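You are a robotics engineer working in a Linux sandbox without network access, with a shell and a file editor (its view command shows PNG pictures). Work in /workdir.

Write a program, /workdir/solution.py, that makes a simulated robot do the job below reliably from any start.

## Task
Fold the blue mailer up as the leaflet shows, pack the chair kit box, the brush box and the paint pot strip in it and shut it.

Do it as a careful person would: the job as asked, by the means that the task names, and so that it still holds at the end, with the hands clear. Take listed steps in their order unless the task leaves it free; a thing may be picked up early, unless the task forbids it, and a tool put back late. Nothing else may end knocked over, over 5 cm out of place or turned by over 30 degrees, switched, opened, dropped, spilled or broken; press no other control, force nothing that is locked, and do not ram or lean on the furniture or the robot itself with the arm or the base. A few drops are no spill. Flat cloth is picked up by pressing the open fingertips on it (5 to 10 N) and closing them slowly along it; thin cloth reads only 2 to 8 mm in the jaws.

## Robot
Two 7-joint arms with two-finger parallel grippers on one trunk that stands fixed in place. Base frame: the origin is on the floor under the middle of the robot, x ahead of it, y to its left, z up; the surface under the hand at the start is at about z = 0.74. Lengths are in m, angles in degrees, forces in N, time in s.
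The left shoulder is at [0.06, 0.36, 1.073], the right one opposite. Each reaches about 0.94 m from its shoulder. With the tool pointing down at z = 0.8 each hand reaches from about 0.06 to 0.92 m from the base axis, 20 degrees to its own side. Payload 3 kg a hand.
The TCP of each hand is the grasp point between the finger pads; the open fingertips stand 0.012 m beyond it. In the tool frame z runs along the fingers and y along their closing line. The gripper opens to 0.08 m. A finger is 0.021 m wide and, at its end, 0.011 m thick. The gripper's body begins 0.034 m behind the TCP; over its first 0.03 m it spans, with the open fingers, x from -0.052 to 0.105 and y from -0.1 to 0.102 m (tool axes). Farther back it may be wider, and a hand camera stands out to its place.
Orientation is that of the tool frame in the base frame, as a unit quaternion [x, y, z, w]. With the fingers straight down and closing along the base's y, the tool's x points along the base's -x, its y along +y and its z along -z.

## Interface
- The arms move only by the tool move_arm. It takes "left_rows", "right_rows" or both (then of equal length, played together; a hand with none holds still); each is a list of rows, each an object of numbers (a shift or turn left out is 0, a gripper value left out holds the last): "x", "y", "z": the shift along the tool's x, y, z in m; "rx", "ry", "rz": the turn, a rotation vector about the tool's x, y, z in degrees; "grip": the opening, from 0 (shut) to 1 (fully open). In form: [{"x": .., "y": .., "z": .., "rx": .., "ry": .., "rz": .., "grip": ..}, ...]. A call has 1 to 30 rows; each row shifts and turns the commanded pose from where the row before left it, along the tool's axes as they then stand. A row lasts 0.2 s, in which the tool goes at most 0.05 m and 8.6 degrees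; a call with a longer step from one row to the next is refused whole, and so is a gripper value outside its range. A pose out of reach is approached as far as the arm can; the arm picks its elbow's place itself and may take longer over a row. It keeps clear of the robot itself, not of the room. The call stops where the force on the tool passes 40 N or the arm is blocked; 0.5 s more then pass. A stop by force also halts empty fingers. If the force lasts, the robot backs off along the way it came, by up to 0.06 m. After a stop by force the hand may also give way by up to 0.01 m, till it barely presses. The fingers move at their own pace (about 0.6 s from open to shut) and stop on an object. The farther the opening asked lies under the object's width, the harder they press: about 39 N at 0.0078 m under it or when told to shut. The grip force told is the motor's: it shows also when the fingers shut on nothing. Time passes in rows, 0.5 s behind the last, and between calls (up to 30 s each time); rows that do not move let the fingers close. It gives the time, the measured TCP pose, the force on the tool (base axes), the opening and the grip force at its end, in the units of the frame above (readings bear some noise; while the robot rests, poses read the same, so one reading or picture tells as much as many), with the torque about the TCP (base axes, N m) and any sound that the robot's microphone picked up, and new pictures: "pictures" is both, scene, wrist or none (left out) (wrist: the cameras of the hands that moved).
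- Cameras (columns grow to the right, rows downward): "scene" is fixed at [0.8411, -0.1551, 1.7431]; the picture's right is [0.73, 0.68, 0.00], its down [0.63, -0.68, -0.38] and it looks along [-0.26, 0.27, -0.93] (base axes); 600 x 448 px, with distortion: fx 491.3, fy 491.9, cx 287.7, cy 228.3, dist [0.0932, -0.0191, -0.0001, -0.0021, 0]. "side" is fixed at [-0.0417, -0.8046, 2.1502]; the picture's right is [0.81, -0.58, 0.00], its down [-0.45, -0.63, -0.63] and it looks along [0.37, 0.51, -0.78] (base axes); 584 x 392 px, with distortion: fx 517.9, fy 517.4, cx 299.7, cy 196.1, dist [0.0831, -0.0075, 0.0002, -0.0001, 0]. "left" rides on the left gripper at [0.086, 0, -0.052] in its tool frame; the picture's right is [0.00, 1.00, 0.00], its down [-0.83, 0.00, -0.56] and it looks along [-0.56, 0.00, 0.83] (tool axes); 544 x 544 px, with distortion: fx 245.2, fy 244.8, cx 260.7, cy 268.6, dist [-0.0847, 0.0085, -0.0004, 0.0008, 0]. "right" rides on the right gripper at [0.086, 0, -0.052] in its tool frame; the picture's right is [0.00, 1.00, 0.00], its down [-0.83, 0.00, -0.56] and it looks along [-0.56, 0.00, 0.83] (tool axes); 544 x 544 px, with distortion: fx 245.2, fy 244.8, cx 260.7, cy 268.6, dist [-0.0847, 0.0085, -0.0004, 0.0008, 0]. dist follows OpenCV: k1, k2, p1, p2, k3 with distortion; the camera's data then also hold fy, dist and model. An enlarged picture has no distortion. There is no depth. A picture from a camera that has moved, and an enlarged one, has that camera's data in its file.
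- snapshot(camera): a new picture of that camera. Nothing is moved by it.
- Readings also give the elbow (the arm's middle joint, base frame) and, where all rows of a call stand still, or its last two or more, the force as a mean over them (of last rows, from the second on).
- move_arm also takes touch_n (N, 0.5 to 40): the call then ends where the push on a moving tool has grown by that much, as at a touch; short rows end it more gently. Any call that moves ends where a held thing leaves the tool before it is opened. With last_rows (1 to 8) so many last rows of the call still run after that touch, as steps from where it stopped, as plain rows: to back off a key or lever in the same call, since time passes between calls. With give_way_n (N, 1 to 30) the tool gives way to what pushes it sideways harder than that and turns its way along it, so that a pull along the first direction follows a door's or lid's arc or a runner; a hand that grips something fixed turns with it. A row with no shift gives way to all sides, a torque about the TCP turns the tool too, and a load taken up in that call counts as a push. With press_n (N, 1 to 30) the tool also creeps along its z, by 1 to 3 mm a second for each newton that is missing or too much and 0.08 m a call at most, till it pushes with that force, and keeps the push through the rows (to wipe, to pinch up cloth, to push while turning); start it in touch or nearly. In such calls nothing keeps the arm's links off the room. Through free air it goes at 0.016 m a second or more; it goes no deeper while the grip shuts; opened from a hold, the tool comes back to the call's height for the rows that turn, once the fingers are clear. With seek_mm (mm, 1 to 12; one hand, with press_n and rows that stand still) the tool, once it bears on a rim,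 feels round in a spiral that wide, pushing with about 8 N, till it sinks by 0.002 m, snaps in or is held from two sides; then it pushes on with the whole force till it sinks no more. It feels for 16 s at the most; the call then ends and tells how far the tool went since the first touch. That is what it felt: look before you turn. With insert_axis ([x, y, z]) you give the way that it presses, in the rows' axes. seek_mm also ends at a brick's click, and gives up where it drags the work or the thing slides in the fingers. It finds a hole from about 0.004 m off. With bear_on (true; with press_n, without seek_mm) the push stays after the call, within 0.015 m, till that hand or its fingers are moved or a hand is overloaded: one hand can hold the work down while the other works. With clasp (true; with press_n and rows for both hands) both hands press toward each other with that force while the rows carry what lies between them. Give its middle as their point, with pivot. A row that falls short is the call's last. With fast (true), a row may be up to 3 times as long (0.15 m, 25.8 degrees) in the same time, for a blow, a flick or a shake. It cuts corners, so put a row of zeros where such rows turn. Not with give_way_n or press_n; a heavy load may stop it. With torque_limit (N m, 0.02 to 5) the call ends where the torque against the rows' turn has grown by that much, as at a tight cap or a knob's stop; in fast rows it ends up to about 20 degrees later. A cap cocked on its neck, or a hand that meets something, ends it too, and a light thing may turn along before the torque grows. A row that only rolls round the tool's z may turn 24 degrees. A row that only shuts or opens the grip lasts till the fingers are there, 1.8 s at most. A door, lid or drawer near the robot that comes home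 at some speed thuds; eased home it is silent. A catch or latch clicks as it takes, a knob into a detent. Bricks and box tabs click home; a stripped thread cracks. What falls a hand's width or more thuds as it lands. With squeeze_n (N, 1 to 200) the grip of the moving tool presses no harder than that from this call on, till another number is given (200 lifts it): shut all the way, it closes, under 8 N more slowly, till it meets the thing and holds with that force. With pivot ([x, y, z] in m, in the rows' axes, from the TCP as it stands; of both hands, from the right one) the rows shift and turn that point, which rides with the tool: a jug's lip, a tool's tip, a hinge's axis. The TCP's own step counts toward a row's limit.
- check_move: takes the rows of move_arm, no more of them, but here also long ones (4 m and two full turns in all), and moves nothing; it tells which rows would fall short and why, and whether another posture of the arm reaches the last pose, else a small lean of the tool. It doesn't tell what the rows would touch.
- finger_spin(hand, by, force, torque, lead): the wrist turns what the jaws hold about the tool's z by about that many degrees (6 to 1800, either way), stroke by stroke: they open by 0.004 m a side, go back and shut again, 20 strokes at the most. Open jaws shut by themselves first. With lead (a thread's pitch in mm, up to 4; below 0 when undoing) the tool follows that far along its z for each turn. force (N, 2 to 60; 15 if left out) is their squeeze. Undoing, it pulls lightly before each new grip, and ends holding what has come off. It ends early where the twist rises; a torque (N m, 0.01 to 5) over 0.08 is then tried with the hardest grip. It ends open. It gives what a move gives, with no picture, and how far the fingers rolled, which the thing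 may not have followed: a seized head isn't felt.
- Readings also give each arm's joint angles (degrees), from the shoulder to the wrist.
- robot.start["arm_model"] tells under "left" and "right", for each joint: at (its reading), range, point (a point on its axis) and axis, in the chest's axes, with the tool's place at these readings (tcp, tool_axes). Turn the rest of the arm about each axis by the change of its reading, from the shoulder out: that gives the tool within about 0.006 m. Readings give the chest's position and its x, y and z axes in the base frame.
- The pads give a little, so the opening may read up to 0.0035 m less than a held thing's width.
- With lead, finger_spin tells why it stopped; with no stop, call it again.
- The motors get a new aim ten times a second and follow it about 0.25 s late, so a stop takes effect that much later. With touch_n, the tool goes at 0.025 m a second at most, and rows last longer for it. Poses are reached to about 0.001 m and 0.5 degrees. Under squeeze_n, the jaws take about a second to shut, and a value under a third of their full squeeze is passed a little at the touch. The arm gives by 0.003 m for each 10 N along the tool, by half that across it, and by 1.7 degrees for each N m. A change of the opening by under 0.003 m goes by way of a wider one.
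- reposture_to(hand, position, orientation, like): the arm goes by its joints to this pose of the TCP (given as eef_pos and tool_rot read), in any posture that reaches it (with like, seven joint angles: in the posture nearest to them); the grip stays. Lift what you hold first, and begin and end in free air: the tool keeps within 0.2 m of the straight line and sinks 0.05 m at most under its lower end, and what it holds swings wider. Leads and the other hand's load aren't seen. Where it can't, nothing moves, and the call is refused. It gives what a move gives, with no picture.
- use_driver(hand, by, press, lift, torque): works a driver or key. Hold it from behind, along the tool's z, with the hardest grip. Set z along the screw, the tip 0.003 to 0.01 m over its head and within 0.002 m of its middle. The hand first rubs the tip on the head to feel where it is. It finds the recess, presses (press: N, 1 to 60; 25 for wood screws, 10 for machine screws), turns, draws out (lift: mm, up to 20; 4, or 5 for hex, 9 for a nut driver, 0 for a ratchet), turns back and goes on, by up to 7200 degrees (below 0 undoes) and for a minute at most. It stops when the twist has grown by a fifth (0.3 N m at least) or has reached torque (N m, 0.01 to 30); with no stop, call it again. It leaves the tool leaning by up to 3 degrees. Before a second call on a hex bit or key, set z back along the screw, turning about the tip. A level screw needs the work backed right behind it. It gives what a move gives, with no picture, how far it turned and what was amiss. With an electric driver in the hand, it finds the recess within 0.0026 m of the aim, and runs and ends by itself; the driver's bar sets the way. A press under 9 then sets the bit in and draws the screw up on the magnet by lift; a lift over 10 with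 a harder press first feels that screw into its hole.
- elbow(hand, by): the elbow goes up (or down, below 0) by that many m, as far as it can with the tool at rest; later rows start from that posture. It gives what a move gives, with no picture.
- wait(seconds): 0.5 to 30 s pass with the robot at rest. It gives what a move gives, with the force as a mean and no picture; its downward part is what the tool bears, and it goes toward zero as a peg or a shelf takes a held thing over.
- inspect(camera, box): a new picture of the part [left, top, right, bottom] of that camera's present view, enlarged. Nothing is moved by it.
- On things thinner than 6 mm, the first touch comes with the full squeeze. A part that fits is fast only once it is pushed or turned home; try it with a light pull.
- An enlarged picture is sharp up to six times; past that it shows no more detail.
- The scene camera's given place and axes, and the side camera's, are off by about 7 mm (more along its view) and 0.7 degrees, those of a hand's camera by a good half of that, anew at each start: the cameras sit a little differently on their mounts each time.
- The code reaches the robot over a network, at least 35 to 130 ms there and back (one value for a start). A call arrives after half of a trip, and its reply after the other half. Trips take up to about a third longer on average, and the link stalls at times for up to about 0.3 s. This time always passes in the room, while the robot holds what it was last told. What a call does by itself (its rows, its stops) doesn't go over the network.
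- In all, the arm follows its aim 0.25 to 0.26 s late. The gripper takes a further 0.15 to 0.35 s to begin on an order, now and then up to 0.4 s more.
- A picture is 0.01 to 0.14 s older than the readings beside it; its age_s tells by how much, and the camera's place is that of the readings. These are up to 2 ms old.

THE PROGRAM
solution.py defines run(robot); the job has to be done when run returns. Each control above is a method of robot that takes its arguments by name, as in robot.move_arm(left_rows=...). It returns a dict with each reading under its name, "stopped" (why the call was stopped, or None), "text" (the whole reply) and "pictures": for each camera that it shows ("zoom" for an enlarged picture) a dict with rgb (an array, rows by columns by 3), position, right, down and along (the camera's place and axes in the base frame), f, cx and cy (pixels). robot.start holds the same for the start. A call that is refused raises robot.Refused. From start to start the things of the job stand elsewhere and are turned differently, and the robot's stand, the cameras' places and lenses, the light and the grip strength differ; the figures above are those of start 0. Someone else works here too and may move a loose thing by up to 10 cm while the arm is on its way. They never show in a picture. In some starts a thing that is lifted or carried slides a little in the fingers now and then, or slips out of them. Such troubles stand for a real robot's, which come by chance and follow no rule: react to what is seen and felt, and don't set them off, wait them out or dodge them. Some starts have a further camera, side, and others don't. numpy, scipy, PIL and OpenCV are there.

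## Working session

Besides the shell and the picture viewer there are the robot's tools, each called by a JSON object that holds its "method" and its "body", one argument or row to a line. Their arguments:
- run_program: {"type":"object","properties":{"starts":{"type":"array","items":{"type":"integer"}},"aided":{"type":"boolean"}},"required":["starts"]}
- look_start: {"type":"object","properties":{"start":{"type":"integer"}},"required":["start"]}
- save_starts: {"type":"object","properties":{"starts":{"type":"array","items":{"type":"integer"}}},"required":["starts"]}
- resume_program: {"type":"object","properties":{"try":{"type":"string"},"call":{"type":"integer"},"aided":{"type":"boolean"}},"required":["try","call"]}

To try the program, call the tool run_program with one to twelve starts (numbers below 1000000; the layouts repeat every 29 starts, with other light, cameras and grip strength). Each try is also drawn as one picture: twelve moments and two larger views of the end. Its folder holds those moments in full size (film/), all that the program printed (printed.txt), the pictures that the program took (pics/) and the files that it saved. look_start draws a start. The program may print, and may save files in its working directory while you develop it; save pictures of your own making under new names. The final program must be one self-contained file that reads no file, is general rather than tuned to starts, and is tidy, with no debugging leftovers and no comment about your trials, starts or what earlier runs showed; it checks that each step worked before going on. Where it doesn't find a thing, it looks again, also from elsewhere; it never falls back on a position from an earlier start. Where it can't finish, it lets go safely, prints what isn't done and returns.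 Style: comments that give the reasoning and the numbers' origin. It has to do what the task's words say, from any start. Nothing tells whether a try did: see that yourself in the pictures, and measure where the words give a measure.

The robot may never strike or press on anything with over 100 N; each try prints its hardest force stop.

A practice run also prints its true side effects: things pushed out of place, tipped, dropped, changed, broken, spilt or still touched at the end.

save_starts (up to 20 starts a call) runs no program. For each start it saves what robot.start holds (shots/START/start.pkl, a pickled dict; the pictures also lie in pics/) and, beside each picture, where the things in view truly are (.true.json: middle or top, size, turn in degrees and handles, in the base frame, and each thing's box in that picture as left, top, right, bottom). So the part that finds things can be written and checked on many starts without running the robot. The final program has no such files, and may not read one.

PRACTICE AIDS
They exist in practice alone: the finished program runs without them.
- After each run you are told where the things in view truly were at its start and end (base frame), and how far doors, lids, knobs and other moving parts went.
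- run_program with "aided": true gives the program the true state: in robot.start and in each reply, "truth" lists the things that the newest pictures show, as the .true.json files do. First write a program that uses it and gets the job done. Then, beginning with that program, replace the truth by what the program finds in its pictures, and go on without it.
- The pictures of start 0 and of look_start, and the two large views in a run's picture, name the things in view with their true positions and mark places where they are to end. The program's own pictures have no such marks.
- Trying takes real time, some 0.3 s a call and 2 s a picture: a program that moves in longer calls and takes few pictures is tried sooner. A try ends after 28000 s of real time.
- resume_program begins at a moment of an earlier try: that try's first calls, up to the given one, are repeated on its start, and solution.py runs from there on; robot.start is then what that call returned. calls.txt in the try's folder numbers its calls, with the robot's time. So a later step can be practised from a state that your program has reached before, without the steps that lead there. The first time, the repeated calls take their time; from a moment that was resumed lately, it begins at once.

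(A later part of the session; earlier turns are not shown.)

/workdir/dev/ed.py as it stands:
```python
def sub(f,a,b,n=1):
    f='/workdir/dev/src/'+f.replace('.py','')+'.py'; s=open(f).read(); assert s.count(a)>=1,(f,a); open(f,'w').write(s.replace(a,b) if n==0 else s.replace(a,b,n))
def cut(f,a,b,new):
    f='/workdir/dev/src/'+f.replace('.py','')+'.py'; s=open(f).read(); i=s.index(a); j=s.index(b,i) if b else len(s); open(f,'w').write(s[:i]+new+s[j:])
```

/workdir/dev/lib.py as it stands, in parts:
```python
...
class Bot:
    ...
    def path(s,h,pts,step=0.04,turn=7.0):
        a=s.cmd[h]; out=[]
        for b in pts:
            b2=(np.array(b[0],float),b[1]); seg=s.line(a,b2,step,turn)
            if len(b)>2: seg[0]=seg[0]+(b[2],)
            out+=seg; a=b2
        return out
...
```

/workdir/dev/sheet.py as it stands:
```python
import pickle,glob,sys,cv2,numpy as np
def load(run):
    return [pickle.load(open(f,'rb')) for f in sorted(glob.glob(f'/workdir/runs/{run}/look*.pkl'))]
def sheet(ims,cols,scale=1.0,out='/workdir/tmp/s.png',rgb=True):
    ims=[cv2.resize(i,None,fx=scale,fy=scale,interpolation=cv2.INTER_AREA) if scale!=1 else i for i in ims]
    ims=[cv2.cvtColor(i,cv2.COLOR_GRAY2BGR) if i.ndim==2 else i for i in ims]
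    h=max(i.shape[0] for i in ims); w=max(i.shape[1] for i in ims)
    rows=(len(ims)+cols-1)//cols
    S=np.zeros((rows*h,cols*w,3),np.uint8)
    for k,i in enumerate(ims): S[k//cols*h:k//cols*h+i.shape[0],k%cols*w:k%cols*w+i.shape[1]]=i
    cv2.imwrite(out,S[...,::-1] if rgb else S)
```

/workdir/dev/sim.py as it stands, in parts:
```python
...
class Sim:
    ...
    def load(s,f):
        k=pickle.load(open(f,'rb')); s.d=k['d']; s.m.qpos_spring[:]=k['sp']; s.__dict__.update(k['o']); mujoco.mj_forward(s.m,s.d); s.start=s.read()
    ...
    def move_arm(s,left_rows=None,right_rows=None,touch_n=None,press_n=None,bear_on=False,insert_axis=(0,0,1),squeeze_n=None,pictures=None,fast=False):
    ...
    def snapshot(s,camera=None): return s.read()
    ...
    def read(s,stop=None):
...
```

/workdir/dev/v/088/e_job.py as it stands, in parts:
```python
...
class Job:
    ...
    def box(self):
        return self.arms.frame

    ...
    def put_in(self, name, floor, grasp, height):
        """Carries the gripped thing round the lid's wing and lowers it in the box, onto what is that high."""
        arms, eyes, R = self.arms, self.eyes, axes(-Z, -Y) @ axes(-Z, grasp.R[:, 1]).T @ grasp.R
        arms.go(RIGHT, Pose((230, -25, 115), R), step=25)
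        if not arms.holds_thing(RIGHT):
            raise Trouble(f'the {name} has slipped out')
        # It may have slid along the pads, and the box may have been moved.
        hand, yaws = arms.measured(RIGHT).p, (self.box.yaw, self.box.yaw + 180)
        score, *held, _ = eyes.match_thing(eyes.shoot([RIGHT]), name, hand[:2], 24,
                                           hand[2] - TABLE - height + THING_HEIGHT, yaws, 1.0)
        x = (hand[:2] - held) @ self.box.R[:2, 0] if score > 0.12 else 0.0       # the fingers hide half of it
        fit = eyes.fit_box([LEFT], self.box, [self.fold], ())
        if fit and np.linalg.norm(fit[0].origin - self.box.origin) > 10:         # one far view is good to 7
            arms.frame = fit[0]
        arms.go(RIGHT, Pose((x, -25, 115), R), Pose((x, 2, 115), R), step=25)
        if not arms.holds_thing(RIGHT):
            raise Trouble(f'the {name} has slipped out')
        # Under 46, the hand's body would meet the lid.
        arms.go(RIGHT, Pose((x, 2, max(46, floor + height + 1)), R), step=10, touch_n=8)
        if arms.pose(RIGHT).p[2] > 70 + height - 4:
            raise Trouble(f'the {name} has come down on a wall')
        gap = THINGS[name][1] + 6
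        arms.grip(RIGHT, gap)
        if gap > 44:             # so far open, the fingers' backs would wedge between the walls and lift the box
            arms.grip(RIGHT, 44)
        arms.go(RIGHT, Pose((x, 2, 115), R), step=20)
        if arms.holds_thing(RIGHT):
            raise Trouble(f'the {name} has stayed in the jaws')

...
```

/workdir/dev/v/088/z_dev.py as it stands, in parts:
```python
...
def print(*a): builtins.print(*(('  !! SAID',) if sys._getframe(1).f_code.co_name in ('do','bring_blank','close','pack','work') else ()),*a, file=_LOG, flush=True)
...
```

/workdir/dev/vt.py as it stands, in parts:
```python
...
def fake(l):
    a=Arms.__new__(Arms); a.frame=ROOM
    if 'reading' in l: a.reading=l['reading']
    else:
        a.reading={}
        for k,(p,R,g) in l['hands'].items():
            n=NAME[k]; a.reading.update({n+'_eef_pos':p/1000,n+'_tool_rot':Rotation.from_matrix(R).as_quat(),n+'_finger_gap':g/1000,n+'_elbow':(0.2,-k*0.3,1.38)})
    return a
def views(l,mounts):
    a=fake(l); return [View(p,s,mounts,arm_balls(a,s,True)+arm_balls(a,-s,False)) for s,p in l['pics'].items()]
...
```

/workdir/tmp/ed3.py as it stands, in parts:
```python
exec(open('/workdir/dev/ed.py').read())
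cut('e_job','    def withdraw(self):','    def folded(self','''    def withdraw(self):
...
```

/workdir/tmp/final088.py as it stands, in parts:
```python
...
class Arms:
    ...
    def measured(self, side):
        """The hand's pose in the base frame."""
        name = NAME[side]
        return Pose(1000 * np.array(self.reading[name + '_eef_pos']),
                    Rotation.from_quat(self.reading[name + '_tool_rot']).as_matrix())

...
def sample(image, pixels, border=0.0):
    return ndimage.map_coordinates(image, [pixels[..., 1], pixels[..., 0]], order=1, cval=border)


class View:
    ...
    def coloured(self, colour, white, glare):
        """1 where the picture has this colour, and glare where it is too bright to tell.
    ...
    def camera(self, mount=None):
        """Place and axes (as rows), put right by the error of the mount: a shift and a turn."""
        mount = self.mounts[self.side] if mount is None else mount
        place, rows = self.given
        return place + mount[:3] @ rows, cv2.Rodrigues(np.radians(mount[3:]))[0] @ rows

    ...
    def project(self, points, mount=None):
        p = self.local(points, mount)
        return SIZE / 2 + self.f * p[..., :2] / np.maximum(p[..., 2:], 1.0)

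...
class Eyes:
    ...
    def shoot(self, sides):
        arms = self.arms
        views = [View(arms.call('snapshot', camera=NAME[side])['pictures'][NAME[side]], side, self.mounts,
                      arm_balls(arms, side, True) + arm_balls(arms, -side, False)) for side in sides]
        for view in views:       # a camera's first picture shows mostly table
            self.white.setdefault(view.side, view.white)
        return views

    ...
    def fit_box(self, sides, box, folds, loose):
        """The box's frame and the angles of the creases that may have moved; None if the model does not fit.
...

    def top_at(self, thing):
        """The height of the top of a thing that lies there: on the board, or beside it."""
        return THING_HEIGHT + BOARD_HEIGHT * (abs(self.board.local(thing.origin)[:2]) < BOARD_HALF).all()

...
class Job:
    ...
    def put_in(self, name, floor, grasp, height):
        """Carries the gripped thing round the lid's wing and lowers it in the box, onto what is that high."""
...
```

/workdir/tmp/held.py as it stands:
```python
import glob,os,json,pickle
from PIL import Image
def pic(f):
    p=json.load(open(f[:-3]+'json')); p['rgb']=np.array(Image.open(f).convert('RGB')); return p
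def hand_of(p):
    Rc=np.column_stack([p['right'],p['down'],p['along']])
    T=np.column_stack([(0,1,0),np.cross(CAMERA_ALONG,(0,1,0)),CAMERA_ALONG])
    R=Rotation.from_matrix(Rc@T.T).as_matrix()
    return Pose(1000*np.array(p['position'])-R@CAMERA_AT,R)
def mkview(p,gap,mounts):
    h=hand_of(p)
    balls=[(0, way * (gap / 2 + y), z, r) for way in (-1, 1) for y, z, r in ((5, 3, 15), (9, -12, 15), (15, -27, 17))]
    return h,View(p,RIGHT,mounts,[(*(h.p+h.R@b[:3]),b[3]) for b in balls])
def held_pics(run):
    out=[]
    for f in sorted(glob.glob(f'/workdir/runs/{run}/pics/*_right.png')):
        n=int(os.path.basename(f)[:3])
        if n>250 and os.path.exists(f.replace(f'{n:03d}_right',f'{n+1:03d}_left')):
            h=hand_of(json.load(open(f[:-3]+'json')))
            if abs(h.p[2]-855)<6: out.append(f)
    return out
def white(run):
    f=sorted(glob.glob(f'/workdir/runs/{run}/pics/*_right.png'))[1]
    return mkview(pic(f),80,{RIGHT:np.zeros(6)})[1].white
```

View /workdir/tmp/a.png

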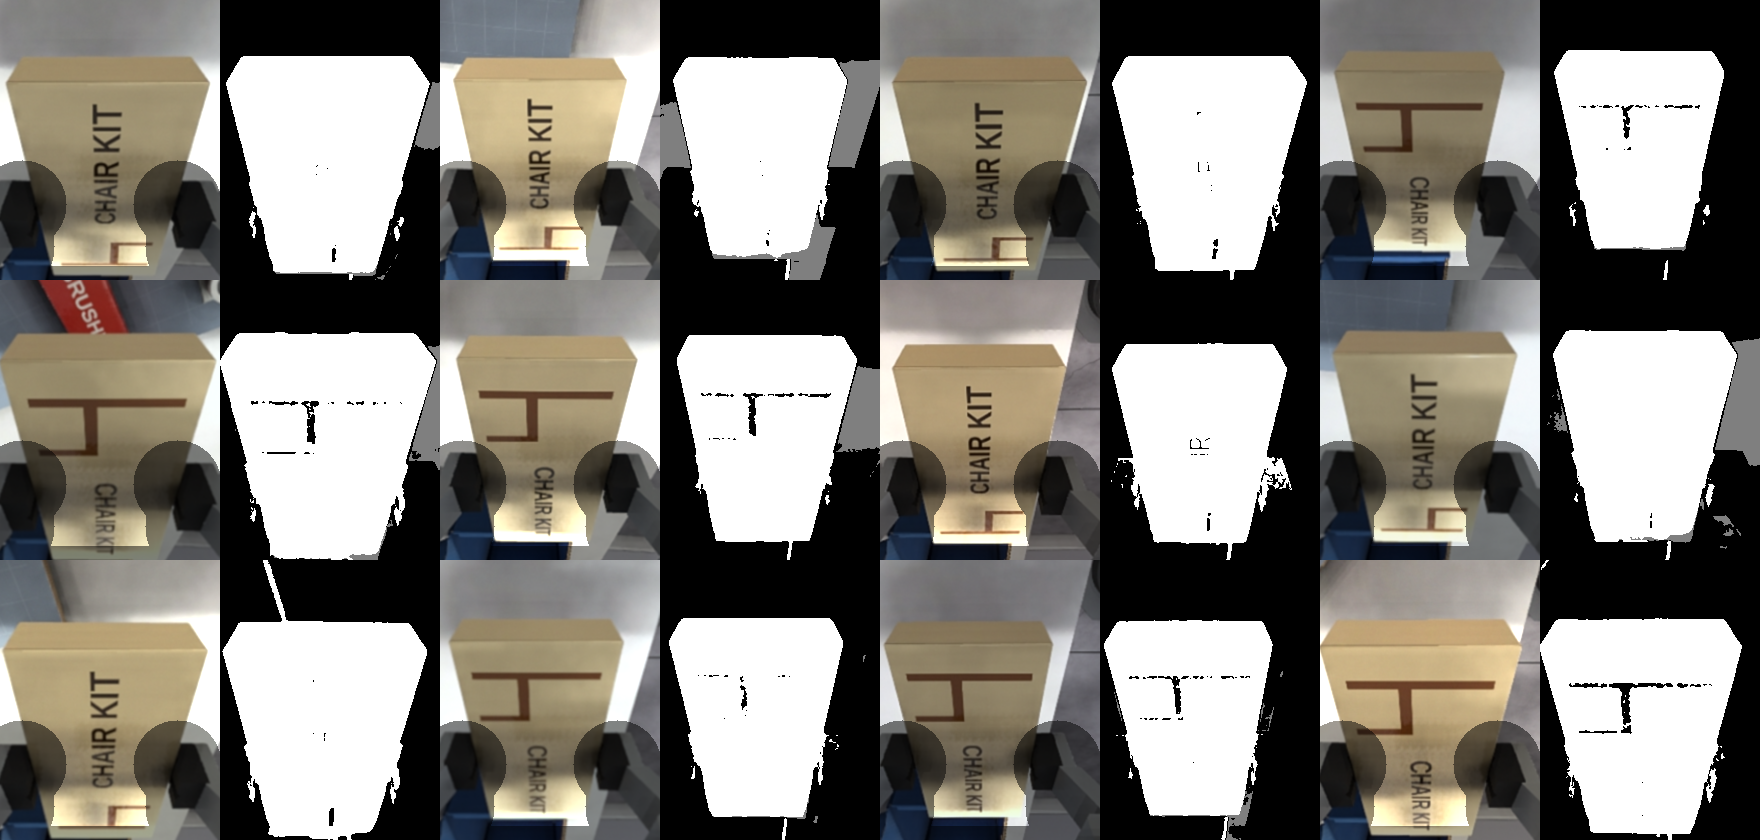

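```bash
cd /workdir; grep -h "THING is_packed" runs/07[5-9]_*/log.txt runs/08*_*/log.txt 2>/dev/null | grep -v NONE | awk '{$1="";$2="";print}' | sort | cut -c1-110 | head -130; ls runs/*/look*put_in.pkl | wc -l
```

```text
  brush box 0.69 err [2.4 0.2] 0 z0 inbox [ 1.4 1.2 27. ] -180 tilt 0
  brush box 0.69 err [4.5 0.5] -1 z0 inbox [-1.3 2.1 27. ] -180 tilt 0
  brush box 0.71 err [2.9 0.6] -1 z0 inbox [-1.1 1.5 27. ] -179 tilt 0
  brush box 0.72 err [ 2. -0.2] -1 z0 inbox [-0.8 2. 27. ] -180 tilt 0
  brush box 0.73 err [2. 0.1] 0 z0 inbox [-2. 1.1 27. ] -0 tilt 0
  brush box 0.73 err [2.2 0.7] 0 z0 inbox [-0.8 1.7 27. ] 179 tilt 0
  brush box 0.74 err [ 1.2 -0.2] -1 z0 inbox [ 0.2 1.8 27. ] -180 tilt 0
  brush box 0.74 err [ 1.5 -0.2] -1 z0 inbox [ 0.5 0.8 27. ] -180 tilt 0
  brush box 0.74 err [ 2. -0.3] 0 z0 inbox [-2. 0.7 27. ] -180 tilt 0
  brush box 0.74 err [-0.1 -0.9] 0 z0 inbox [-1.1 1.1 27. ] -179 tilt 0
  brush box 0.75 err [ 0.5 -0. ] -1 z0 inbox [-1.5 3. 27. ] 0 tilt 0
  brush box 0.75 err [ 2.8 -0.1] 0 z0 inbox [-1.1 1.3 27. ] -180 tilt 0
  brush box 0.75 err [1.8 1. ] 0 z0 inbox [-1.2 1.9 27. ] -0 tilt 0
  brush box 0.75 err [2.3 0.6] 0 z0 inbox [-1.7 1.6 27. ] -180 tilt 0
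  brush box 0.75 err [2.4 0.6] 0 z0 inbox [ 0.4 1.6 27. ] 0 tilt 0
  brush box 0.76 err [1.1 0. ] 0 z0 inbox [-2. 2. 27.] 179 tilt 0
  brush box 0.76 err [2.5 0.7] -1 z0 inbox [ 0.5 3.6 27. ] -180 tilt 0
  brush box 0.77 err [1.6 1.8] -1 z0 inbox [-0.3 1.8 27. ] 0 tilt 0
  brush box 0.77 err [1.7 1. ] 0 z0 inbox [ 0.8 3. 27. ] -0 tilt 0
  brush box 0.77 err [2.2 0.8] 0 z0 inbox [-0.6 3.1 27. ] -0 tilt 0
  brush box 0.77 err [2.3 0.5] 0 z0 inbox [ 0.3 1.5 27. ] -180 tilt 0
  brush box 0.78 err [ 2. -0.5] 0 z0 inbox [ 1. 1.5 27. ] 0 tilt 0
  brush box 0.78 err [-0. 0.3] -1 z0 inbox [-3. 2.4 27. ] -0 tilt 0
  brush box 0.78 err [3.5 0.1] 0 z0 inbox [-0.5 2.1 27. ] -1 tilt 0
  brush box 0.79 err [ 0.7 -0. ] 1 z0 inbox [-0.3 2. 27. ] 0 tilt 0
  brush box 0.79 err [ 1.7 -0.1] 0 z0 inbox [-0.3 1.9 27. ] 0 tilt 0
  brush box 0.79 err [ 2.1 -1.1] 0 z0 inbox [ 0.2 2. 27. ] -0 tilt 0
  brush box 0.79 err [2.1 1.8] -1 z0 inbox [ 1.1 2.7 27. ] 0 tilt 0
  brush box 0.79 err [3.8 0.1] 0 z0 inbox [ 0.8 2.2 27. ] 1 tilt 0
  brush box 0.80 err [ 1.4 -0.2] 0 z0 inbox [-0.5 1.9 27. ] 0 tilt 0
  brush box 0.80 err [1.4 0.1] 0 z0 inbox [-1.6 3.1 27. ] 180 tilt 0
  brush box 0.80 err [1.7 0.6] -1 z0 inbox [-0.3 2.6 27. ] 0 tilt 0
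  brush box 0.81 err [ 1. -1.1] -1 z0 inbox [-1. 1.8 27. ] 0 tilt 0
  brush box 0.81 err [2.1 0.6] -1 z0 inbox [-0.9 2.5 27. ] 0 tilt 0
  chair kit box 0.46 err [-19. 38.2] 88 z-156 inbox [ -0.5 -16.6 167. ] 1 tilt 0
  chair kit box 0.83 err [-1.1 0.1] 0 z0 inbox [-0.1 4.1 11. ] 180 tilt 0
  chair kit box 0.83 err [0. 0.1] 0 z0 inbox [-2. 1.1 11. ] -0 tilt 0
  chair kit box 0.84 err [-0.3 -0.4] -1 z0 inbox [-0.3 2.6 11. ] 0 tilt 0
  chair kit box 0.84 err [-0.4 1.1] 0 z0 inbox [-0.5 4.1 11. ] 0 tilt 0
  chair kit box 0.85 err [-0.5 0.6] -1 z0 inbox [-0.5 3.6 11. ] -180 tilt 0
  chair kit box 0.85 err [0.7 0. ] 0 z0 inbox [ 0.7 3. 11. ] 0 tilt 0
  chair kit box 0.86 err [ 1.1 -0.1] 0 z0 inbox [ 0.3 2. 11. ] -0 tilt 0
  chair kit box 0.86 err [0.8 1.2] -1 z0 inbox [ 1.8 3.2 11. ] 0 tilt 0
  chair kit box 0.86 err [0.9 1.1] 0 z0 inbox [-0.9 3.3 11. ] -180 tilt 0
  chair kit box 0.86 err [1.5 0.8] 0 z0 inbox [-1.5 2.9 11. ] 0 tilt 0
  chair kit box 0.87 err [ 0.2 -0.2] -1 z0 inbox [ 0.2 2.8 11. ] -180 tilt 0
  chair kit box 0.87 err [ 0.5 -0. ] 0 z0 inbox [-2.5 2. 11. ] 0 tilt 0
  chair kit box 0.87 err [ 1. -0.1] 0 z0 inbox [-0. 3.9 11. ] 0 tilt 0
  chair kit box 0.87 err [-0.3 0.8] -1 z0 inbox [-0.3 1.8 11. ] 0 tilt 0
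  chair kit box 0.87 err [-1.3 0.1] 0 z0 inbox [-1.1 4.1 11. ] -0 tilt 0
  chair kit box 0.87 err [0.1 0.7] 0 z0 inbox [ 1.1 1.7 11. ] 0 tilt 0
  chair kit box 0.87 err [0.3 0.6] -1 z0 inbox [-2.7 2.6 11. ] -180 tilt 0
  chair kit box 0.87 err [0.4 0.1] -1 z0 inbox [-0.6 1.1 11. ] 180 tilt 0
  chair kit box 0.88 err [ 0.1 -1. ] 0 z0 inbox [-0.8 1. 11. ] -0 tilt 0
  chair kit box 0.88 err [ 1. -0.5] 0 z0 inbox [-0.1 3.5 11. ] 0 tilt 0
  chair kit box 0.88 err [ 1.5 -0.2] 0 z0 inbox [-1.2 3.1 11. ] -180 tilt 0
  chair kit box 0.88 err [-0.7 1.6] -1 z0 inbox [-1.7 3.6 11. ] 0 tilt 0
  chair kit box 0.88 err [1.4 1.2] 0 z0 inbox [-0.7 3.2 11. ] -180 tilt 0
  chair kit box 0.89 err [ 0.5 -1.3] 0 z0 inbox [-0.5 3.7 11. ] -180 tilt 0
  chair kit box 0.89 err [ 0.9 -1.2] 0 z0 inbox [-6.9 1.6 11. ] -180 tilt 0
  chair kit box 0.89 err [-0. 0.3] 0 z0 inbox [-2. 3.4 11. ] 1 tilt 0
  chair kit box 0.89 err [-0.3 -0.1] -1 z0 inbox [ 0.7 2.9 11. ] 0 tilt 0
  chair kit box 0.89 err [-1. 1.] -1 z0 inbox [ 0. 2. 11.] -180 tilt 0
  chair kit box 0.89 err [0.1 0.6] 0 z0 inbox [ 0.1 3.6 11. ] -1 tilt 0
  chair kit box 0.89 err [0.5 0.1] -1 z0 inbox [-0.5 2.1 11. ] -0 tilt 0
  chair kit box 0.89 err [0.9 0.5] 0 z0 inbox [ 1.9 1.5 11. ] 180 tilt 0
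  chair kit box 0.90 err [ 0. -0.3] 0 z0 inbox [-2. 0.7 11. ] -180 tilt 0
  chair kit box 0.90 err [0.2 0.7] 0 z0 inbox [-0.8 3.7 11. ] 179 tilt 0
  chair kit box 0.91 err [0.3 0.5] 1 z0 inbox [ 0.3 2.5 11. ] -180 tilt 0
  paint pot strip 0.59 err [0.3 0. ] -1 z0 inbox [ 0.7 4. 43. ] 0 tilt 0
  paint pot strip 0.60 err [ 1. -0.1] 1 z0 inbox [ 1. 2.1 43. ] -0 tilt 0
  paint pot strip 0.60 err [-0.7 -0.6] 0 z0 inbox [-8.3 2.6 43. ] 0 tilt 0
  paint pot strip 0.63 err [ 0.5 -0. ] 0 z0 inbox [-1.5 2.1 43. ] -1 tilt 0
  paint pot strip 0.64 err [-0.8 -0.2] 0 z0 inbox [-0.2 2.2 43. ] -5 tilt 0
  paint pot strip 0.64 err [0. 1.1] 0 z0 inbox [ 1. 1.9 43. ] 0 tilt 0
  paint pot strip 0.65 err [ 0.5 -0. ] 0 z0 inbox [-0.5 1. 43. ] 3 tilt 0
  paint pot strip 0.66 err [0.3 0.1] 1 z0 inbox [ 0.7 0.9 43. ] 0 tilt 0
  paint pot strip 0.68 err [ 0.2 -0.9] 1 z0 inbox [-0.2 1.9 43. ] 1 tilt 0
  paint pot strip 0.68 err [ 0.3 -0.8] 0 z0 inbox [-1.3 0.8 43. ] 0 tilt 0
  paint pot strip 0.68 err [ 0.5 -0.9] 0 z0 inbox [-1.5 1.9 43. ] 0 tilt 0
  paint pot strip 0.68 err [-0.4 0.4] 0 z0 inbox [ 0.4 1.6 43. ] 0 tilt 0
  paint pot strip 0.70 err [ 1.3 -1.1] 0 z0 inbox [-1.2 2.1 43. ] -0 tilt 0
  paint pot strip 0.71 err [-0.1 0. ] 0 z0 inbox [-7.7 1.8 43. ] -0 tilt 0
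  paint pot strip 0.71 err [-0.1 1. ] 0 z0 inbox [ 2.2 0.9 43. ] -0 tilt 0
  paint pot strip 0.72 err [-1. 0.5] 0 z0 inbox [ 1. 1.5 43. ] 0 tilt 0
  paint pot strip 0.73 err [ 1. -0.4] 0 z0 inbox [-2. 1.4 43. ] -0 tilt 0
  paint pot strip 0.73 err [-0.1 -0.7] 0 z0 inbox [ 1.1 2.7 43. ] 0 tilt 0
  paint pot strip 0.75 err [-0.1 0.4] 0 z0 inbox [ 0.1 2.6 43. ] 0 tilt 0
  paint pot strip 0.75 err [-0.9 -0. ] 0 z0 inbox [-1. 3. 43.] 179 tilt 0
  paint pot strip 0.75 err [0.4 0.2] -1 z0 inbox [-0.6 1.2 43. ] -180 tilt 0
  paint pot strip 0.76 err [-0.1 0.5] 0 z0 inbox [ 0.9 1.5 43. ] -178 tilt 0
  paint pot strip 0.76 err [-0.5 0.6] 0 z0 inbox [-0.5 1.6 43. ] 179 tilt 0
  paint pot strip 0.76 err [-0.8 -1.2] -1 z0 inbox [ 1.2 0.8 43. ] -180 tilt 0
  paint pot strip 0.77 err [-1. -0.3] 0 z0 inbox [-2. 1.7 43. ] -180 tilt 0
  paint pot strip 0.77 err [0.3 0.5] 0 z0 inbox [ 0.3 2.5 43. ] -180 tilt 0
  paint pot strip 0.78 err [ 0.5 -0.2] -1 z0 inbox [ 0.5 1.8 43. ] -180 tilt 0
  paint pot strip 0.78 err [0.2 0.7] 0 z0 inbox [ 1.2 1.7 43. ] -180 tilt 0
  paint pot strip 0.78 err [0.9 1.1] 0 z0 inbox [ 1.1 3.1 43. ] -180 tilt 0
  paint pot strip 0.79 err [ 1. -0.2] 0 z0 inbox [ 0.2 1.9 43. ] -180 tilt 0
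  paint pot strip 0.79 err [-0.1 1.1] 0 z0 inbox [-0.1 2.1 43. ] -179 tilt 0
  paint pot strip 0.79 err [-0.4 1. ] 0 z0 inbox [-1.2 3.1 43. ] 179 tilt 0
  paint pot strip 0.79 err [-1.6 0.1] -1 z0 inbox [-1.6 1.1 43. ] 180 tilt 0
  paint pot strip 0.79 err [0.3 1.6] -1 z0 inbox [ 0.3 1.6 43. ] -180 tilt 0
104
```

```bash
cd /workdir; cat > tmp/held2.py <<'E'
exec(open('/workdir/tmp/held.py').read())
def slid(view,white,name,middle,R):
    xs, slides, score = np.arange(10.0, 95.0), np.arange(-25.0, 26.0), 0
    for colour, place, length, width, depth in PATCHES[name]:
        spots = np.stack(np.meshgrid(xs, np.linspace(-0.4, 0.4, 9) * width, [-depth], indexing='ij'), -1)[:, :, 0]
        shown = 2 * sample(view.coloured(colour, white, 0), view.project(middle + spots @ R.T)).mean(1) - 1
        score = score + (abs(xs - np.add.outer((place, -place), slides)[..., None]) < length / 2) @ (shown+0.0)
    return slides[score.max(0).argmax()], score.max()
E
python3 dev/vt.py <<'E'
exec(open('/workdir/tmp/held2.py').read())
res={n:[] for n in THINGS}
for f in sorted(glob.glob('/workdir/runs/*/look*put_in.pkl')):
    l=pickle.load(open(f,'rb')); a=fake(l); h=a.measured(RIGHT)
    name=min(THINGS,key=lambda n:abs(THINGS[n][1]-2-a.gap(RIGHT)))
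    if name not in l['truth']: continue
    t=l['truth'][name]; c=1000*np.array(t['centre'])
    v,=views(l,l['mounts']); R=rot(Z,np.degrees(np.arctan2(-h.R[0,1],h.R[1,1]))+180)
    true=(c-h.p)@R
    out=[]
    for dz in (-2,0,2):
        s,sc=slid(v,l['white'][RIGHT],name,h.p+(0,0,true[2]+8+dz),R); out.append(s-true[0])
    res[name].append((*true,t['tilt'],*out,sc))
for n,r in res.items():
    r=np.array(r); print(n,len(r)); print(' min',r.min(0),'\n max',r.max(0),'\n mean',r.mean(0))
for run in sorted(os.path.basename(d) for d in glob.glob('/workdir/runs/088_*')):
    w=white(run); o=run
    for f,name in zip(held_pics(run),THINGS):
        h,v=mkview(pic(f),THINGS[name][1]-3,{RIGHT:np.zeros(6)})
        R=rot(Z,np.degrees(np.arctan2(-h.R[0,1],h.R[1,1]))+180)
        o+=' | %s %.0f %.0f'%(name[:5],*slid(v,w,name,h.p-(0,0,5),R))
    print(o)
E
```

```text
chair kit box 35
 min [ -2.4  -0.9 -13.9   0.   -1.7  -0.7  -0.1  39.3] 
 max [ 1.8  0.6 -9.6  1.   1.8  2.8  3.8 48.7] 
 mean [ -0.4  -0.1 -10.9   0.2   0.1   1.1   1.9  45.8]
brush box 34
 min [ -2.6  -0.5 -14.3   0.   -1.6  -1.6  -0.6  26.6] 
 max [ 0.8  1.4 -9.3  1.   1.6  2.1  2.6 48.5] 
 mean [ -0.6  -0.  -11.1   0.2  -0.3   0.5   1.2  36.8]
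paint pot strip 35
 min [ -3.1  -0.5 -12.4   0.   -3.5  -2.  -25.7  -1.8] 
 max [ 1.7  0.6 -9.4  1.   0.6  2.3  4.3 22.1] 
 mean [ -0.2   0.1 -10.9   0.2  -1.7   0.1   0.4  11.6]
088_start65 | chair -2 44 | brush -2 42 | paint -2 -1
088_start68 | chair -3 43 | brush -1 40 | paint 0 15
088_start71 | chair -2 44 | brush -1 40 | paint -2 -4
088_start74 | chair 0 41 | brush -4 26 | paint -2 21
088_start75 | chair -1 40 | brush -1 29 | paint -6 21
088_start77 | chair -2 42 | brush -4 32 | paint -1 19
088_start78 | chair -5 41 | brush -5 38 | paint -2 2
088_start79 | chair 0 46 | brush 0 48 | paint 1 11
088_start81 | chair -4 42 | brush -4 40 | paint -7 15
088_start82 | chair -3 43 | brush -5 32 | paint -3 17
088_start83 | chair -4 37 | brush -7 28 | paint -3 9
088_start84 | chair -3 37 | brush -3 27 | paint -5 23
```

```bash
cd /workdir; cat > tmp/held2.py <<'E'
exec(open('/workdir/tmp/held.py').read())
def slid(view,white,name,middle,R):
    xs, slides = np.arange(10.0, 95.0), np.arange(-25.0, 26.0)
    score = -0.1 * abs(slides)
    for colour, place, length, width, depth in PATCHES[name]:
        spots = np.array([[(x, y * width, -depth) for y in np.linspace(-0.4, 0.4, 9)] for x in xs])
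        shown = sample(view.coloured(colour, white, 0), view.project(middle + spots @ R.T)).mean(1)
        score = score + (abs(xs - np.add.outer((place, -place), slides)[..., None]) < length / 2) @ (shown - shown.mean())
    return slides[score.max(0).argmax()], score.max()
E
python3 dev/vt.py <<'E'
exec(open('/workdir/tmp/held2.py').read())
res={n:[] for n in THINGS}
for f in sorted(glob.glob('/workdir/runs/*/look*put_in.pkl')):
    l=pickle.load(open(f,'rb')); a=fake(l); h=a.measured(RIGHT)
    name=min(THINGS,key=lambda n:abs(THINGS[n][1]-2-a.gap(RIGHT)))
    if name not in l['truth']: continue
    t=l['truth'][name]; c=1000*np.array(t['centre'])
    v,=views(l,l['mounts']); R=rot(Z,np.degrees(np.arctan2(-h.R[0,1],h.R[1,1]))+180)
    true=(c-h.p)@R
    out=[]
    for dx,dz in ((0,0),(0,-4),(0,4),(15,0),(-15,0),(8,0),(-8,0)):
        s,sc=slid(v,l['white'][RIGHT],name,h.p+(0,0,true[2]+8+dz)+dx*R[:,0],R); out.append(s+dx-true[0])
    res[name].append((*out,sc))
for n,r in res.items():
    r=np.array(r); print(n,len(r)); print(' min',r.min(0),'\n max',r.max(0),'\n mean',r.mean(0))
for run in sorted(os.path.basename(d) for d in glob.glob('/workdir/runs/088_*')):
    w=white(run); o=run
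    for f,name in zip(held_pics(run),THINGS):
        h,v=mkview(pic(f),THINGS[name][1]-3,{RIGHT:np.zeros(6)})
        R=rot(Z,np.degrees(np.arctan2(-h.R[0,1],h.R[1,1]))+180)
        o+=' | %s %.0f %.0f'%(name[:5],*slid(v,w,name,h.p-(0,0,3),R))
    print(o)
E
```

```text
chair kit box 35
 min [-0.7 -2.7  0.3 -0.7 -1.1 -0.7 -0.7 16.7] 
 max [ 2.8  0.8  4.8  2.8  2.8  2.8  2.8 19.2] 
 mean [ 1.1 -0.6  2.7  1.2  0.9  1.2  0.9 18.1]
brush box 34
 min [-1.6 -2.6 -0.6 -1.6 -1.6 -1.6 -1.6 10.1] 
 max [ 2.1  0.9  3.6  2.1  1.9  2.1  2.1 16.1] 
 mean [ 0.5 -1.   1.7  0.5  0.3  0.5  0.4 13.6]
paint pot strip 35
 min [-2.  -5.3  1.  -2.  -2.  -2.  -2.   3.6] 
 max [ 2.3 -1.4  6.2 28.3  1.7  2.3  2.3 21.7] 
 mean [ 0.2 -3.5  3.9  1.3  0.2  0.5  0.3 13.8]
088_start65 | chair -1 21 | brush -1 18 | paint 0 8
088_start68 | chair -2 21 | brush 0 18 | paint 2 14
088_start71 | chair -1 21 | brush -1 17 | paint 0 7
088_start74 | chair 1 20 | brush -3 15 | paint 0 18
088_start75 | chair 0 20 | brush 0 15 | paint -4 18
088_start77 | chair -1 21 | brush -3 16 | paint 0 17
088_start78 | chair -4 21 | brush -4 18 | paint 0 9
088_start79 | chair 1 21 | brush 0 19 | paint 3 12
088_start81 | chair -3 20 | brush -4 18 | paint -5 14
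088_start82 | chair -2 21 | brush -4 16 | paint 0 16
088_start83 | chair -3 20 | brush -6 14 | paint 0 12
088_start84 | chair -2 19 | brush -2 16 | paint -3 19
```

```bash
cd /workdir; python3 - <<'E'
exec(open('/workdir/dev/ed.py').read())
sub('c_eyes','''    def top_at(self, thing):''','''    def slide_in_jaws(self, name, middle, R):
        """How far the held thing's top is from that middle along x of these axes, which points toward the camera.

        Only its near end counts: the far one is seen so flat that an error in height would pass for one in length.
        """
        view, = self.shoot([RIGHT])
        xs, slides = np.arange(10.0, 95.0), np.arange(-25.0, 26.0)
        score = -0.1 * abs(slides)       # in doubt it has not slid
        for colour, place, length, width, depth in PATCHES[name]:
            spots = np.array([[(x, y * width, -depth) for y in np.linspace(-0.4, 0.4, 9)] for x in xs])
            shown = sample(view.coloured(colour, self.white[RIGHT], 0), view.project(middle + spots @ R.T)).mean(1)
            inside = abs(xs - np.add.outer((place, -place), slides)[..., None]) < length / 2     # either way round
            score = score + inside @ (shown - shown.mean())
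        return slides[score.max(0).argmax()]

    def top_at(self, thing):''')
cut('e_job','''        hand, yaws = arms.measured(RIGHT).p,''','''        fit = eyes.fit_box([LEFT], self.box''','''        x = -eyes.slide_in_jaws(name, arms.measured(RIGHT).p + (THING_HEIGHT - height) * Z, self.box.R)
''')
E
cat dev/ed.py; sed -n '/def put_in/,/def is_packed/p' dev/src/e_job.py; grep -n "squeeze_n" dev/src/*.py; for s in 71 82; do cat runs/088_start$s/printed.txt; head -60 runs/088_start$s/calls.txt | awk '{printf "%s:%s%s ", $1,$2,substr($4,1,1)}'; echo; done
```

```text
def sub(f,a,b,n=1):
    f='/workdir/dev/src/'+f.replace('.py','')+'.py'; s=open(f).read(); assert s.count(a)>=1,(f,a); open(f,'w').write(s.replace(a,b) if n==0 else s.replace(a,b,n))
def cut(f,a,b,new):
    f='/workdir/dev/src/'+f.replace('.py','')+'.py'; s=open(f).read(); i=s.index(a); j=s.index(b,i) if b else len(s); open(f,'w').write(s[:i]+new+s[j:])
    def put_in(self, name, floor, grasp, height):
        """Carries the gripped thing round the lid's wing and lowers it in the box, onto what is that high."""
        arms, eyes, R = self.arms, self.eyes, axes(-Z, -Y) @ axes(-Z, grasp.R[:, 1]).T @ grasp.R
        arms.go(RIGHT, Pose((230, -25, 115), R), step=25)
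        if not arms.holds_thing(RIGHT):
            raise Trouble(f'the {name} has slipped out')
        # It may have slid along the pads, and the box may have been moved.
        x = -eyes.slide_in_jaws(name, arms.measured(RIGHT).p + (THING_HEIGHT - height) * Z, self.box.R)
        fit = eyes.fit_box([LEFT], self.box, [self.fold], ())
        if fit and np.linalg.norm(fit[0].origin - self.box.origin) > 10:         # one far view is good to 7
            arms.frame = fit[0]
        arms.go(RIGHT, Pose((x, -25, 115), R), Pose((x, 2, 115), R), step=25)
        if not arms.holds_thing(RIGHT):
            raise Trouble(f'the {name} has slipped out')
        # Under 46, the hand's body would meet the lid.
        arms.go(RIGHT, Pose((x, 2, max(46, floor + height + 1)), R), step=10, touch_n=8)
        if arms.pose(RIGHT).p[2] > 70 + height - 4:
            raise Trouble(f'the {name} has come down on a wall')
        gap = THINGS[name][1] + 6
        arms.grip(RIGHT, gap)
        if gap > 44:             # so far open, the fingers' backs would wedge between the walls and lift the box
            arms.grip(RIGHT, 44)
        arms.go(RIGHT, Pose((x, 2, 115), R), step=20)
        if arms.holds_thing(RIGHT):
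            raise Trouble(f'the {name} has stayed in the jaws')

    def is_packed(self, name, floor):
dev/src/e_job.py:131:                arms.grip(side, 32 if 1.5 < arms.gap(side) < 12 else None, squeeze_n=200)
dev/src/e_job.py:520:        arms.go(side, shut, shut, shut, squeeze_n=5)
dev/src/e_job.py:522:        arms.grip(side, 28, squeeze_n=200)
dev/src/e_job.py:532:            arms.go(side, *[arms.pose(side).back(5).opened(80)] * 4, squeeze_n=200)
Sliding the blank: stopped in row 5 (right hand): the force on the tool passed its limit at 40 N (the readings are from after the stop); the commanded pose is now the measured one.
Packing: the brush box is not in the jaws.
The mailer is folded, packed and shut.
1:1.9m 2:2.0s 3:2.1s 4:5.4m 5:5.4s 6:5.5s 7:8.9m 8:9.0s 9:9.1s 10:15.9m 11:17.3m 12:17.3s 13:17.4s 14:18.3m 15:19.3m 16:20.7m 17:21.4m 18:24.0m 19:24.7m 20:27.3m 21:30.1m 22:30.2s 23:30.3s 24:36.2m 25:38.1m 26:38.1s 27:38.2s 28:39.3m 29:40.2m 30:41.8m 31:46.0m 32:47.3m 33:48.5m 34:50.6m 35:50.6s 36:50.8s 37:52.2e 38:57.6m 39:59.5m 40:59.5s 41:59.6s 42:60.6m 43:61.5m 44:63.1m 45:65.1m 46:66.5m 47:67.7m 48:69.9m 49:70.0s 50:70.1s 51:71.1e 52:73.3m 53:75.8m 54:76.8m 55:78.1m 56:79.7m 57:81.2m 58:82.3m 59:83.5m 60:86.5m 
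Sliding the blank: stopped in row 4 (left hand): the force on the tool passed its limit at 40 N (the readings are from after the stop); the commanded pose is now the measured one.
The mailer is folded, packed and shut.
1:2.0m 2:2.0s 3:2.2s 4:5.6m 5:5.6s 6:5.8s 7:8.4m 8:8.5s 9:8.6s 10:16.0m 11:17.5m 12:17.6s 13:17.7s 14:18.8m 15:19.7m 16:21.3m 17:30.7m 18:32.1m 19:33.3m 20:35.6m 21:35.7s 22:35.8s 23:41.6m 24:43.5m 25:43.5s 26:43.6s 27:44.5m 28:45.5m 29:47.1m 30:49.8m 31:51.3m 32:52.5m 33:55.1m 34:55.2s 35:55.3s 36:56.5e 37:62.0m 38:63.8m 39:63.9s 40:64.0s 41:65.0m 42:66.1m 43:67.7m 44:77.5m 45:85.8m 46:87.2m 47:88.3m 48:90.6m 49:90.7s 50:90.8s 51:96.7r 52:102.0m 53:103.9m 54:103.9s 55:104.1s 56:105.1m 57:106.1m 58:107.2m 59:108.0m 60:110.6m 
```

```bash
cd /workdir; grep -h -B3 -A2 -E "passed its limit|as much as was asked" runs/07[5-9]_*/log.txt runs/08*_*/log.txt 2>/dev/null | grep -B3 -A2 -E "^#[0-9]+ carry" | sed -E 's/ q\[[^]]*\]//g' | cut -c1-200 | head -70; echo; grep -h -E "^#[0-9]+ carry" runs/07[5-9]_*/log.txt runs/08*_*/log.txt | grep -oE "F\[[^]]*\]" | python3 -c "
import sys,numpy as np
F=np.array([eval(l[1:]) for l in sys.stdin]); n=np.linalg.norm(F,axis=1); print(len(n),np.histogram(n,[0,2,4,6,8,10,14,20,50])[0])"
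```

```text
--
#29 both L[154.4,-75.3,18.4] F[0,-1,0] g0.1 R[-94.7,241.9,15.8] F[0,1,0] g0.0
#30 both L[143.7,-64.9,14.2] F[-1,1,-1] g0.1 R[-84.9,230.2,13.6] F[0,0,-1] g0.0
#31 carry L[150.7,91.1,13.2] F[5,-1,0] g0.1 R[-224.0,107.0,12.2] F[-4,1,1] g4.6
  !! stopped in row 26 (right hand): the force on the tool passed its limit at 40 N (the readings are from after the stop); the commanded pose is now the measured one
  !! SAID Sliding the blank: stopped in row 26 (right hand): the force on the tool passed its limit at 40 N (the readings are from after the stop); the commanded pose is now the measured one.

174 [117  44  11   2   0   0   0   0]
```

```bash
cd /workdir; cat > solution.py <<'E'
def run(robot):
    def show(tag, r):
        print(tag, r['time'], r['right_finger_gap'], r['right_grasp_force'], [l for l in r['text'].split('\n') if l.startswith(('heard',))])
    def poll(n):
        o=[]
        for _ in range(n):
            r=robot.check_move(right_rows=[{}])
            r=robot.snapshot(camera='right') if 'right_finger_gap' not in r else r
            o.append((r.get('time'), r.get('right_finger_gap')))
        print(o)
    for k in range(6):
        show('grip', robot.move_arm(right_rows=[{'grip':0.0}], squeeze_n=22))
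        show('still', robot.move_arm(right_rows=[{}]*5))
        if k<2:
            show('open', robot.move_arm(right_rows=[{'grip':38/80}]))
        elif k<4:
            show('open moving', robot.move_arm(right_rows=[{'grip':38/80,'z':-0.0003}]))
        else:
            show('open 200', robot.move_arm(right_rows=[{'grip':38/80,'z':-0.0003}], squeeze_n=200))
        for _ in range(2): show('   then', robot.move_arm(right_rows=[{}]))
        show('wide', robot.move_arm(right_rows=[{'grip':50/80}]))
    robot.move_arm(right_rows=[{'z':-0.015}]*4)
E
```

```text
(no output)
```

{"method": "resume_program", "body": {
  "try": "088_start84",
  "call": 290
}}

```text
start 84: the program ran to its end; ended at 612 s after 37 calls; force stops 0; side effects: none; picture: runs/091_start84/film.png
truly, at the start (base frame, m): blue mailer middle [0.544, 0.089, 0.741], turned -100.0 degrees; chair kit box middle [0.699, -0.326, 0.76], turned 44.0 degrees; blue mailer inside top [0.548, 0.089, 0.743], turned -100.0 degrees; brush box middle [0.64, -0.265, 0.76], turned 44.0 degrees; paint pot strip middle [0.587, -0.212, 0.76], turned 44.0 degrees; blue mailer left outer wall middle [0.566, 0.209, 0.741], turned to -0.0 degrees (shut 90.0, open 0.0); blue mailer back wall middle [0.628, 0.074, 0.741], turned to -0.0 degrees (shut 90.0, open 0.0); blue mailer left back ear middle [0.646, 0.18, 0.741], turned to 0.0 degrees (shut 90.0, open 0.0); blue mailer front wall middle [0.461, 0.105, 0.741], turned to -0.0 degrees (shut 90.0, open 0.0); blue mailer left front ear middle [0.482, 0.21, 0.741], turned to -0.0 degrees (shut 90.0, open 0.0); blue mailer left wall top middle [0.573, 0.245, 0.741], turned to -0.0 degrees (shut 90.0, open 0.0); blue mailer left inner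 wall middle [0.58, 0.281, 0.741], turned to -0.0 degrees (shut 90.0, open 0.0); packing board middle [0.64, -0.265, 0.746], turned 44.0 degrees; blue mailer lid middle [0.71, 0.059, 0.741], turned to -0.0 degrees (shut 90.0, open 0.0); blue mailer left lid wing middle [0.728, 0.159, 0.741], turned to 0.0 degrees (shut 90.0, open 0.0); blue mailer right outer wall middle [0.522, -0.031, 0.741], turned to -0.0 degrees (shut 90.0, open 0.0)
truly, at the end (base frame, m): blue mailer middle [0.548, 0.129, 0.741], turned -91.0 degrees; chair kit box middle [0.55, 0.131, 0.751], turned 90.0 degrees; blue mailer inside top [0.552, 0.129, 0.743], turned -91.0 degrees; brush box middle [0.64, -0.266, 0.76], turned 44.0 degrees; paint pot strip middle [0.587, -0.212, 0.76], turned 44.0 degrees; packing board middle [0.64, -0.265, 0.746], turned 44.0 degrees; blue mailer left wall top middle [0.549, 0.214, 0.808], turned to 93.1 degrees (shut 90.0, open 0.0); blue mailer left lid wing middle [0.646, 0.203, 0.847], turned to 93.8 degrees (shut 90.0, open 0.0); blue mailer left front ear middle [0.518, 0.214, 0.775], turned to 89.4 degrees (shut 90.0, open 0.0); blue mailer left outer wall middle [0.549, 0.217, 0.775], turned to 89.5 degrees (shut 90.0, open 0.0); blue mailer right lid wing middle [0.645, 0.052, 0.847], turned to 92.7 degrees (shut 90.0, open 0.0); blue mailer right back ear middle [0.579, 0.043, 0.776], turned to 89.4 degrees (shut 90.0, open 0.0); blue mailer left inner wall middle [0.549, 0.21, 0.776], turned to 86.3 degrees (shut 90.0, open 0.0); blue mailer right wall top middle [0.547, 0.044, 0.808], turned to 92.7 degrees (shut 90.0, open 0.0); blue mailer left back ear middle [0.581, 0.214, 0.776], turned to 89.4 degrees (shut 90.0, open 0.0); blue mailer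 right outer wall middle [0.547, 0.04, 0.775], turned to 89.5 degrees (shut 90.0, open 0.0)
truly, parts that move: blue mailer left outer wall turns from 90 (shut) to 0 (open) degrees: -0 at the start, -0 to 89.5 on the way, 89.5 at the end; blue mailer back wall turns from 90 (shut) to 0 (open) degrees: -0 at the start, -0 to -0 on the way, -0 at the end; blue mailer left back ear turns from 90 (shut) to 0 (open) degrees: 0 at the start, 0 to 89.4 on the way, 89.4 at the end; blue mailer front wall turns from 90 (shut) to 0 (open) degrees: -0 at the start, -0 to -0 on the way, -0 at the end; blue mailer left front ear turns from 90 (shut) to 0 (open) degrees: -0 at the start, -0 to 89.4 on the way, 89.4 at the end; blue mailer left wall top turns from 90 (shut) to 0 (open) degrees: -0 at the start, -0 to 93.1 on the way, 93.1 at the end; blue mailer left inner wall turns from 90 (shut) to 0 (open) degrees: -0 at the start, -0 to 86.3 on the way, 86.3 at the end; blue mailer lid turns from 90 (shut) to 0 (open) degrees: -0 at the start, -0 to -0 on the way, -0 at the end
grip 568.7 0.0305 19.6 []
still 570.3 0.0305 19.3 []
open 571.5 0.0374 0.0 []
   then 572.2 0.0374 0.2 []
   then 573.0 0.0374 0.0 []
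wide 574.2 0.0497 0.0 []
grip 576.2 0.0305 20.4 []
still 577.7 0.0305 20.0 []
open 578.9 0.0376 0.1 []
   then 579.7 0.0376 0.0 []
   then 580.4 0.0376 0.2 []
wide 581.4 0.0493 0.0 []
grip 583.2 0.0302 19.2 []
still 584.7 0.0302 19.7 []
open moving 585.9 0.0376 0.1 []
   then 586.7 0.0376 0.0 []
   then 587.4 0.0376 0.1 []
wide 588.4 0.0497 0.0 []
grip 590.2 0.0304 19.5 []
still 591.8 0.0304 19.3 []
open moving 592.9 0.0375 0.0 []
   then 593.7 0.0375 0.1 []
   then 594.5 0.0375 0.0 []
wide 595.6 0.0496 0.0 []
grip 597.4 0.0305 20.0 []
still 599.0 0.0305 19.7 []
open 200 600.4 0.0375 0.0 []
   then 601.2 0.0375 0.1 []
   then 602.0 0.0375 0.0 []
wide 603.1 0.0498 0.0 []
grip 604.9 0.0303 20.1 []
still 606.5 0.0303 19.9 []
open 200 607.6 0.0377 0.1 []
   then 608.4 0.0377 0.0 []
   then 609.2 0.0377 0.0 []
wide 610.4 0.0495 0.3 []
```

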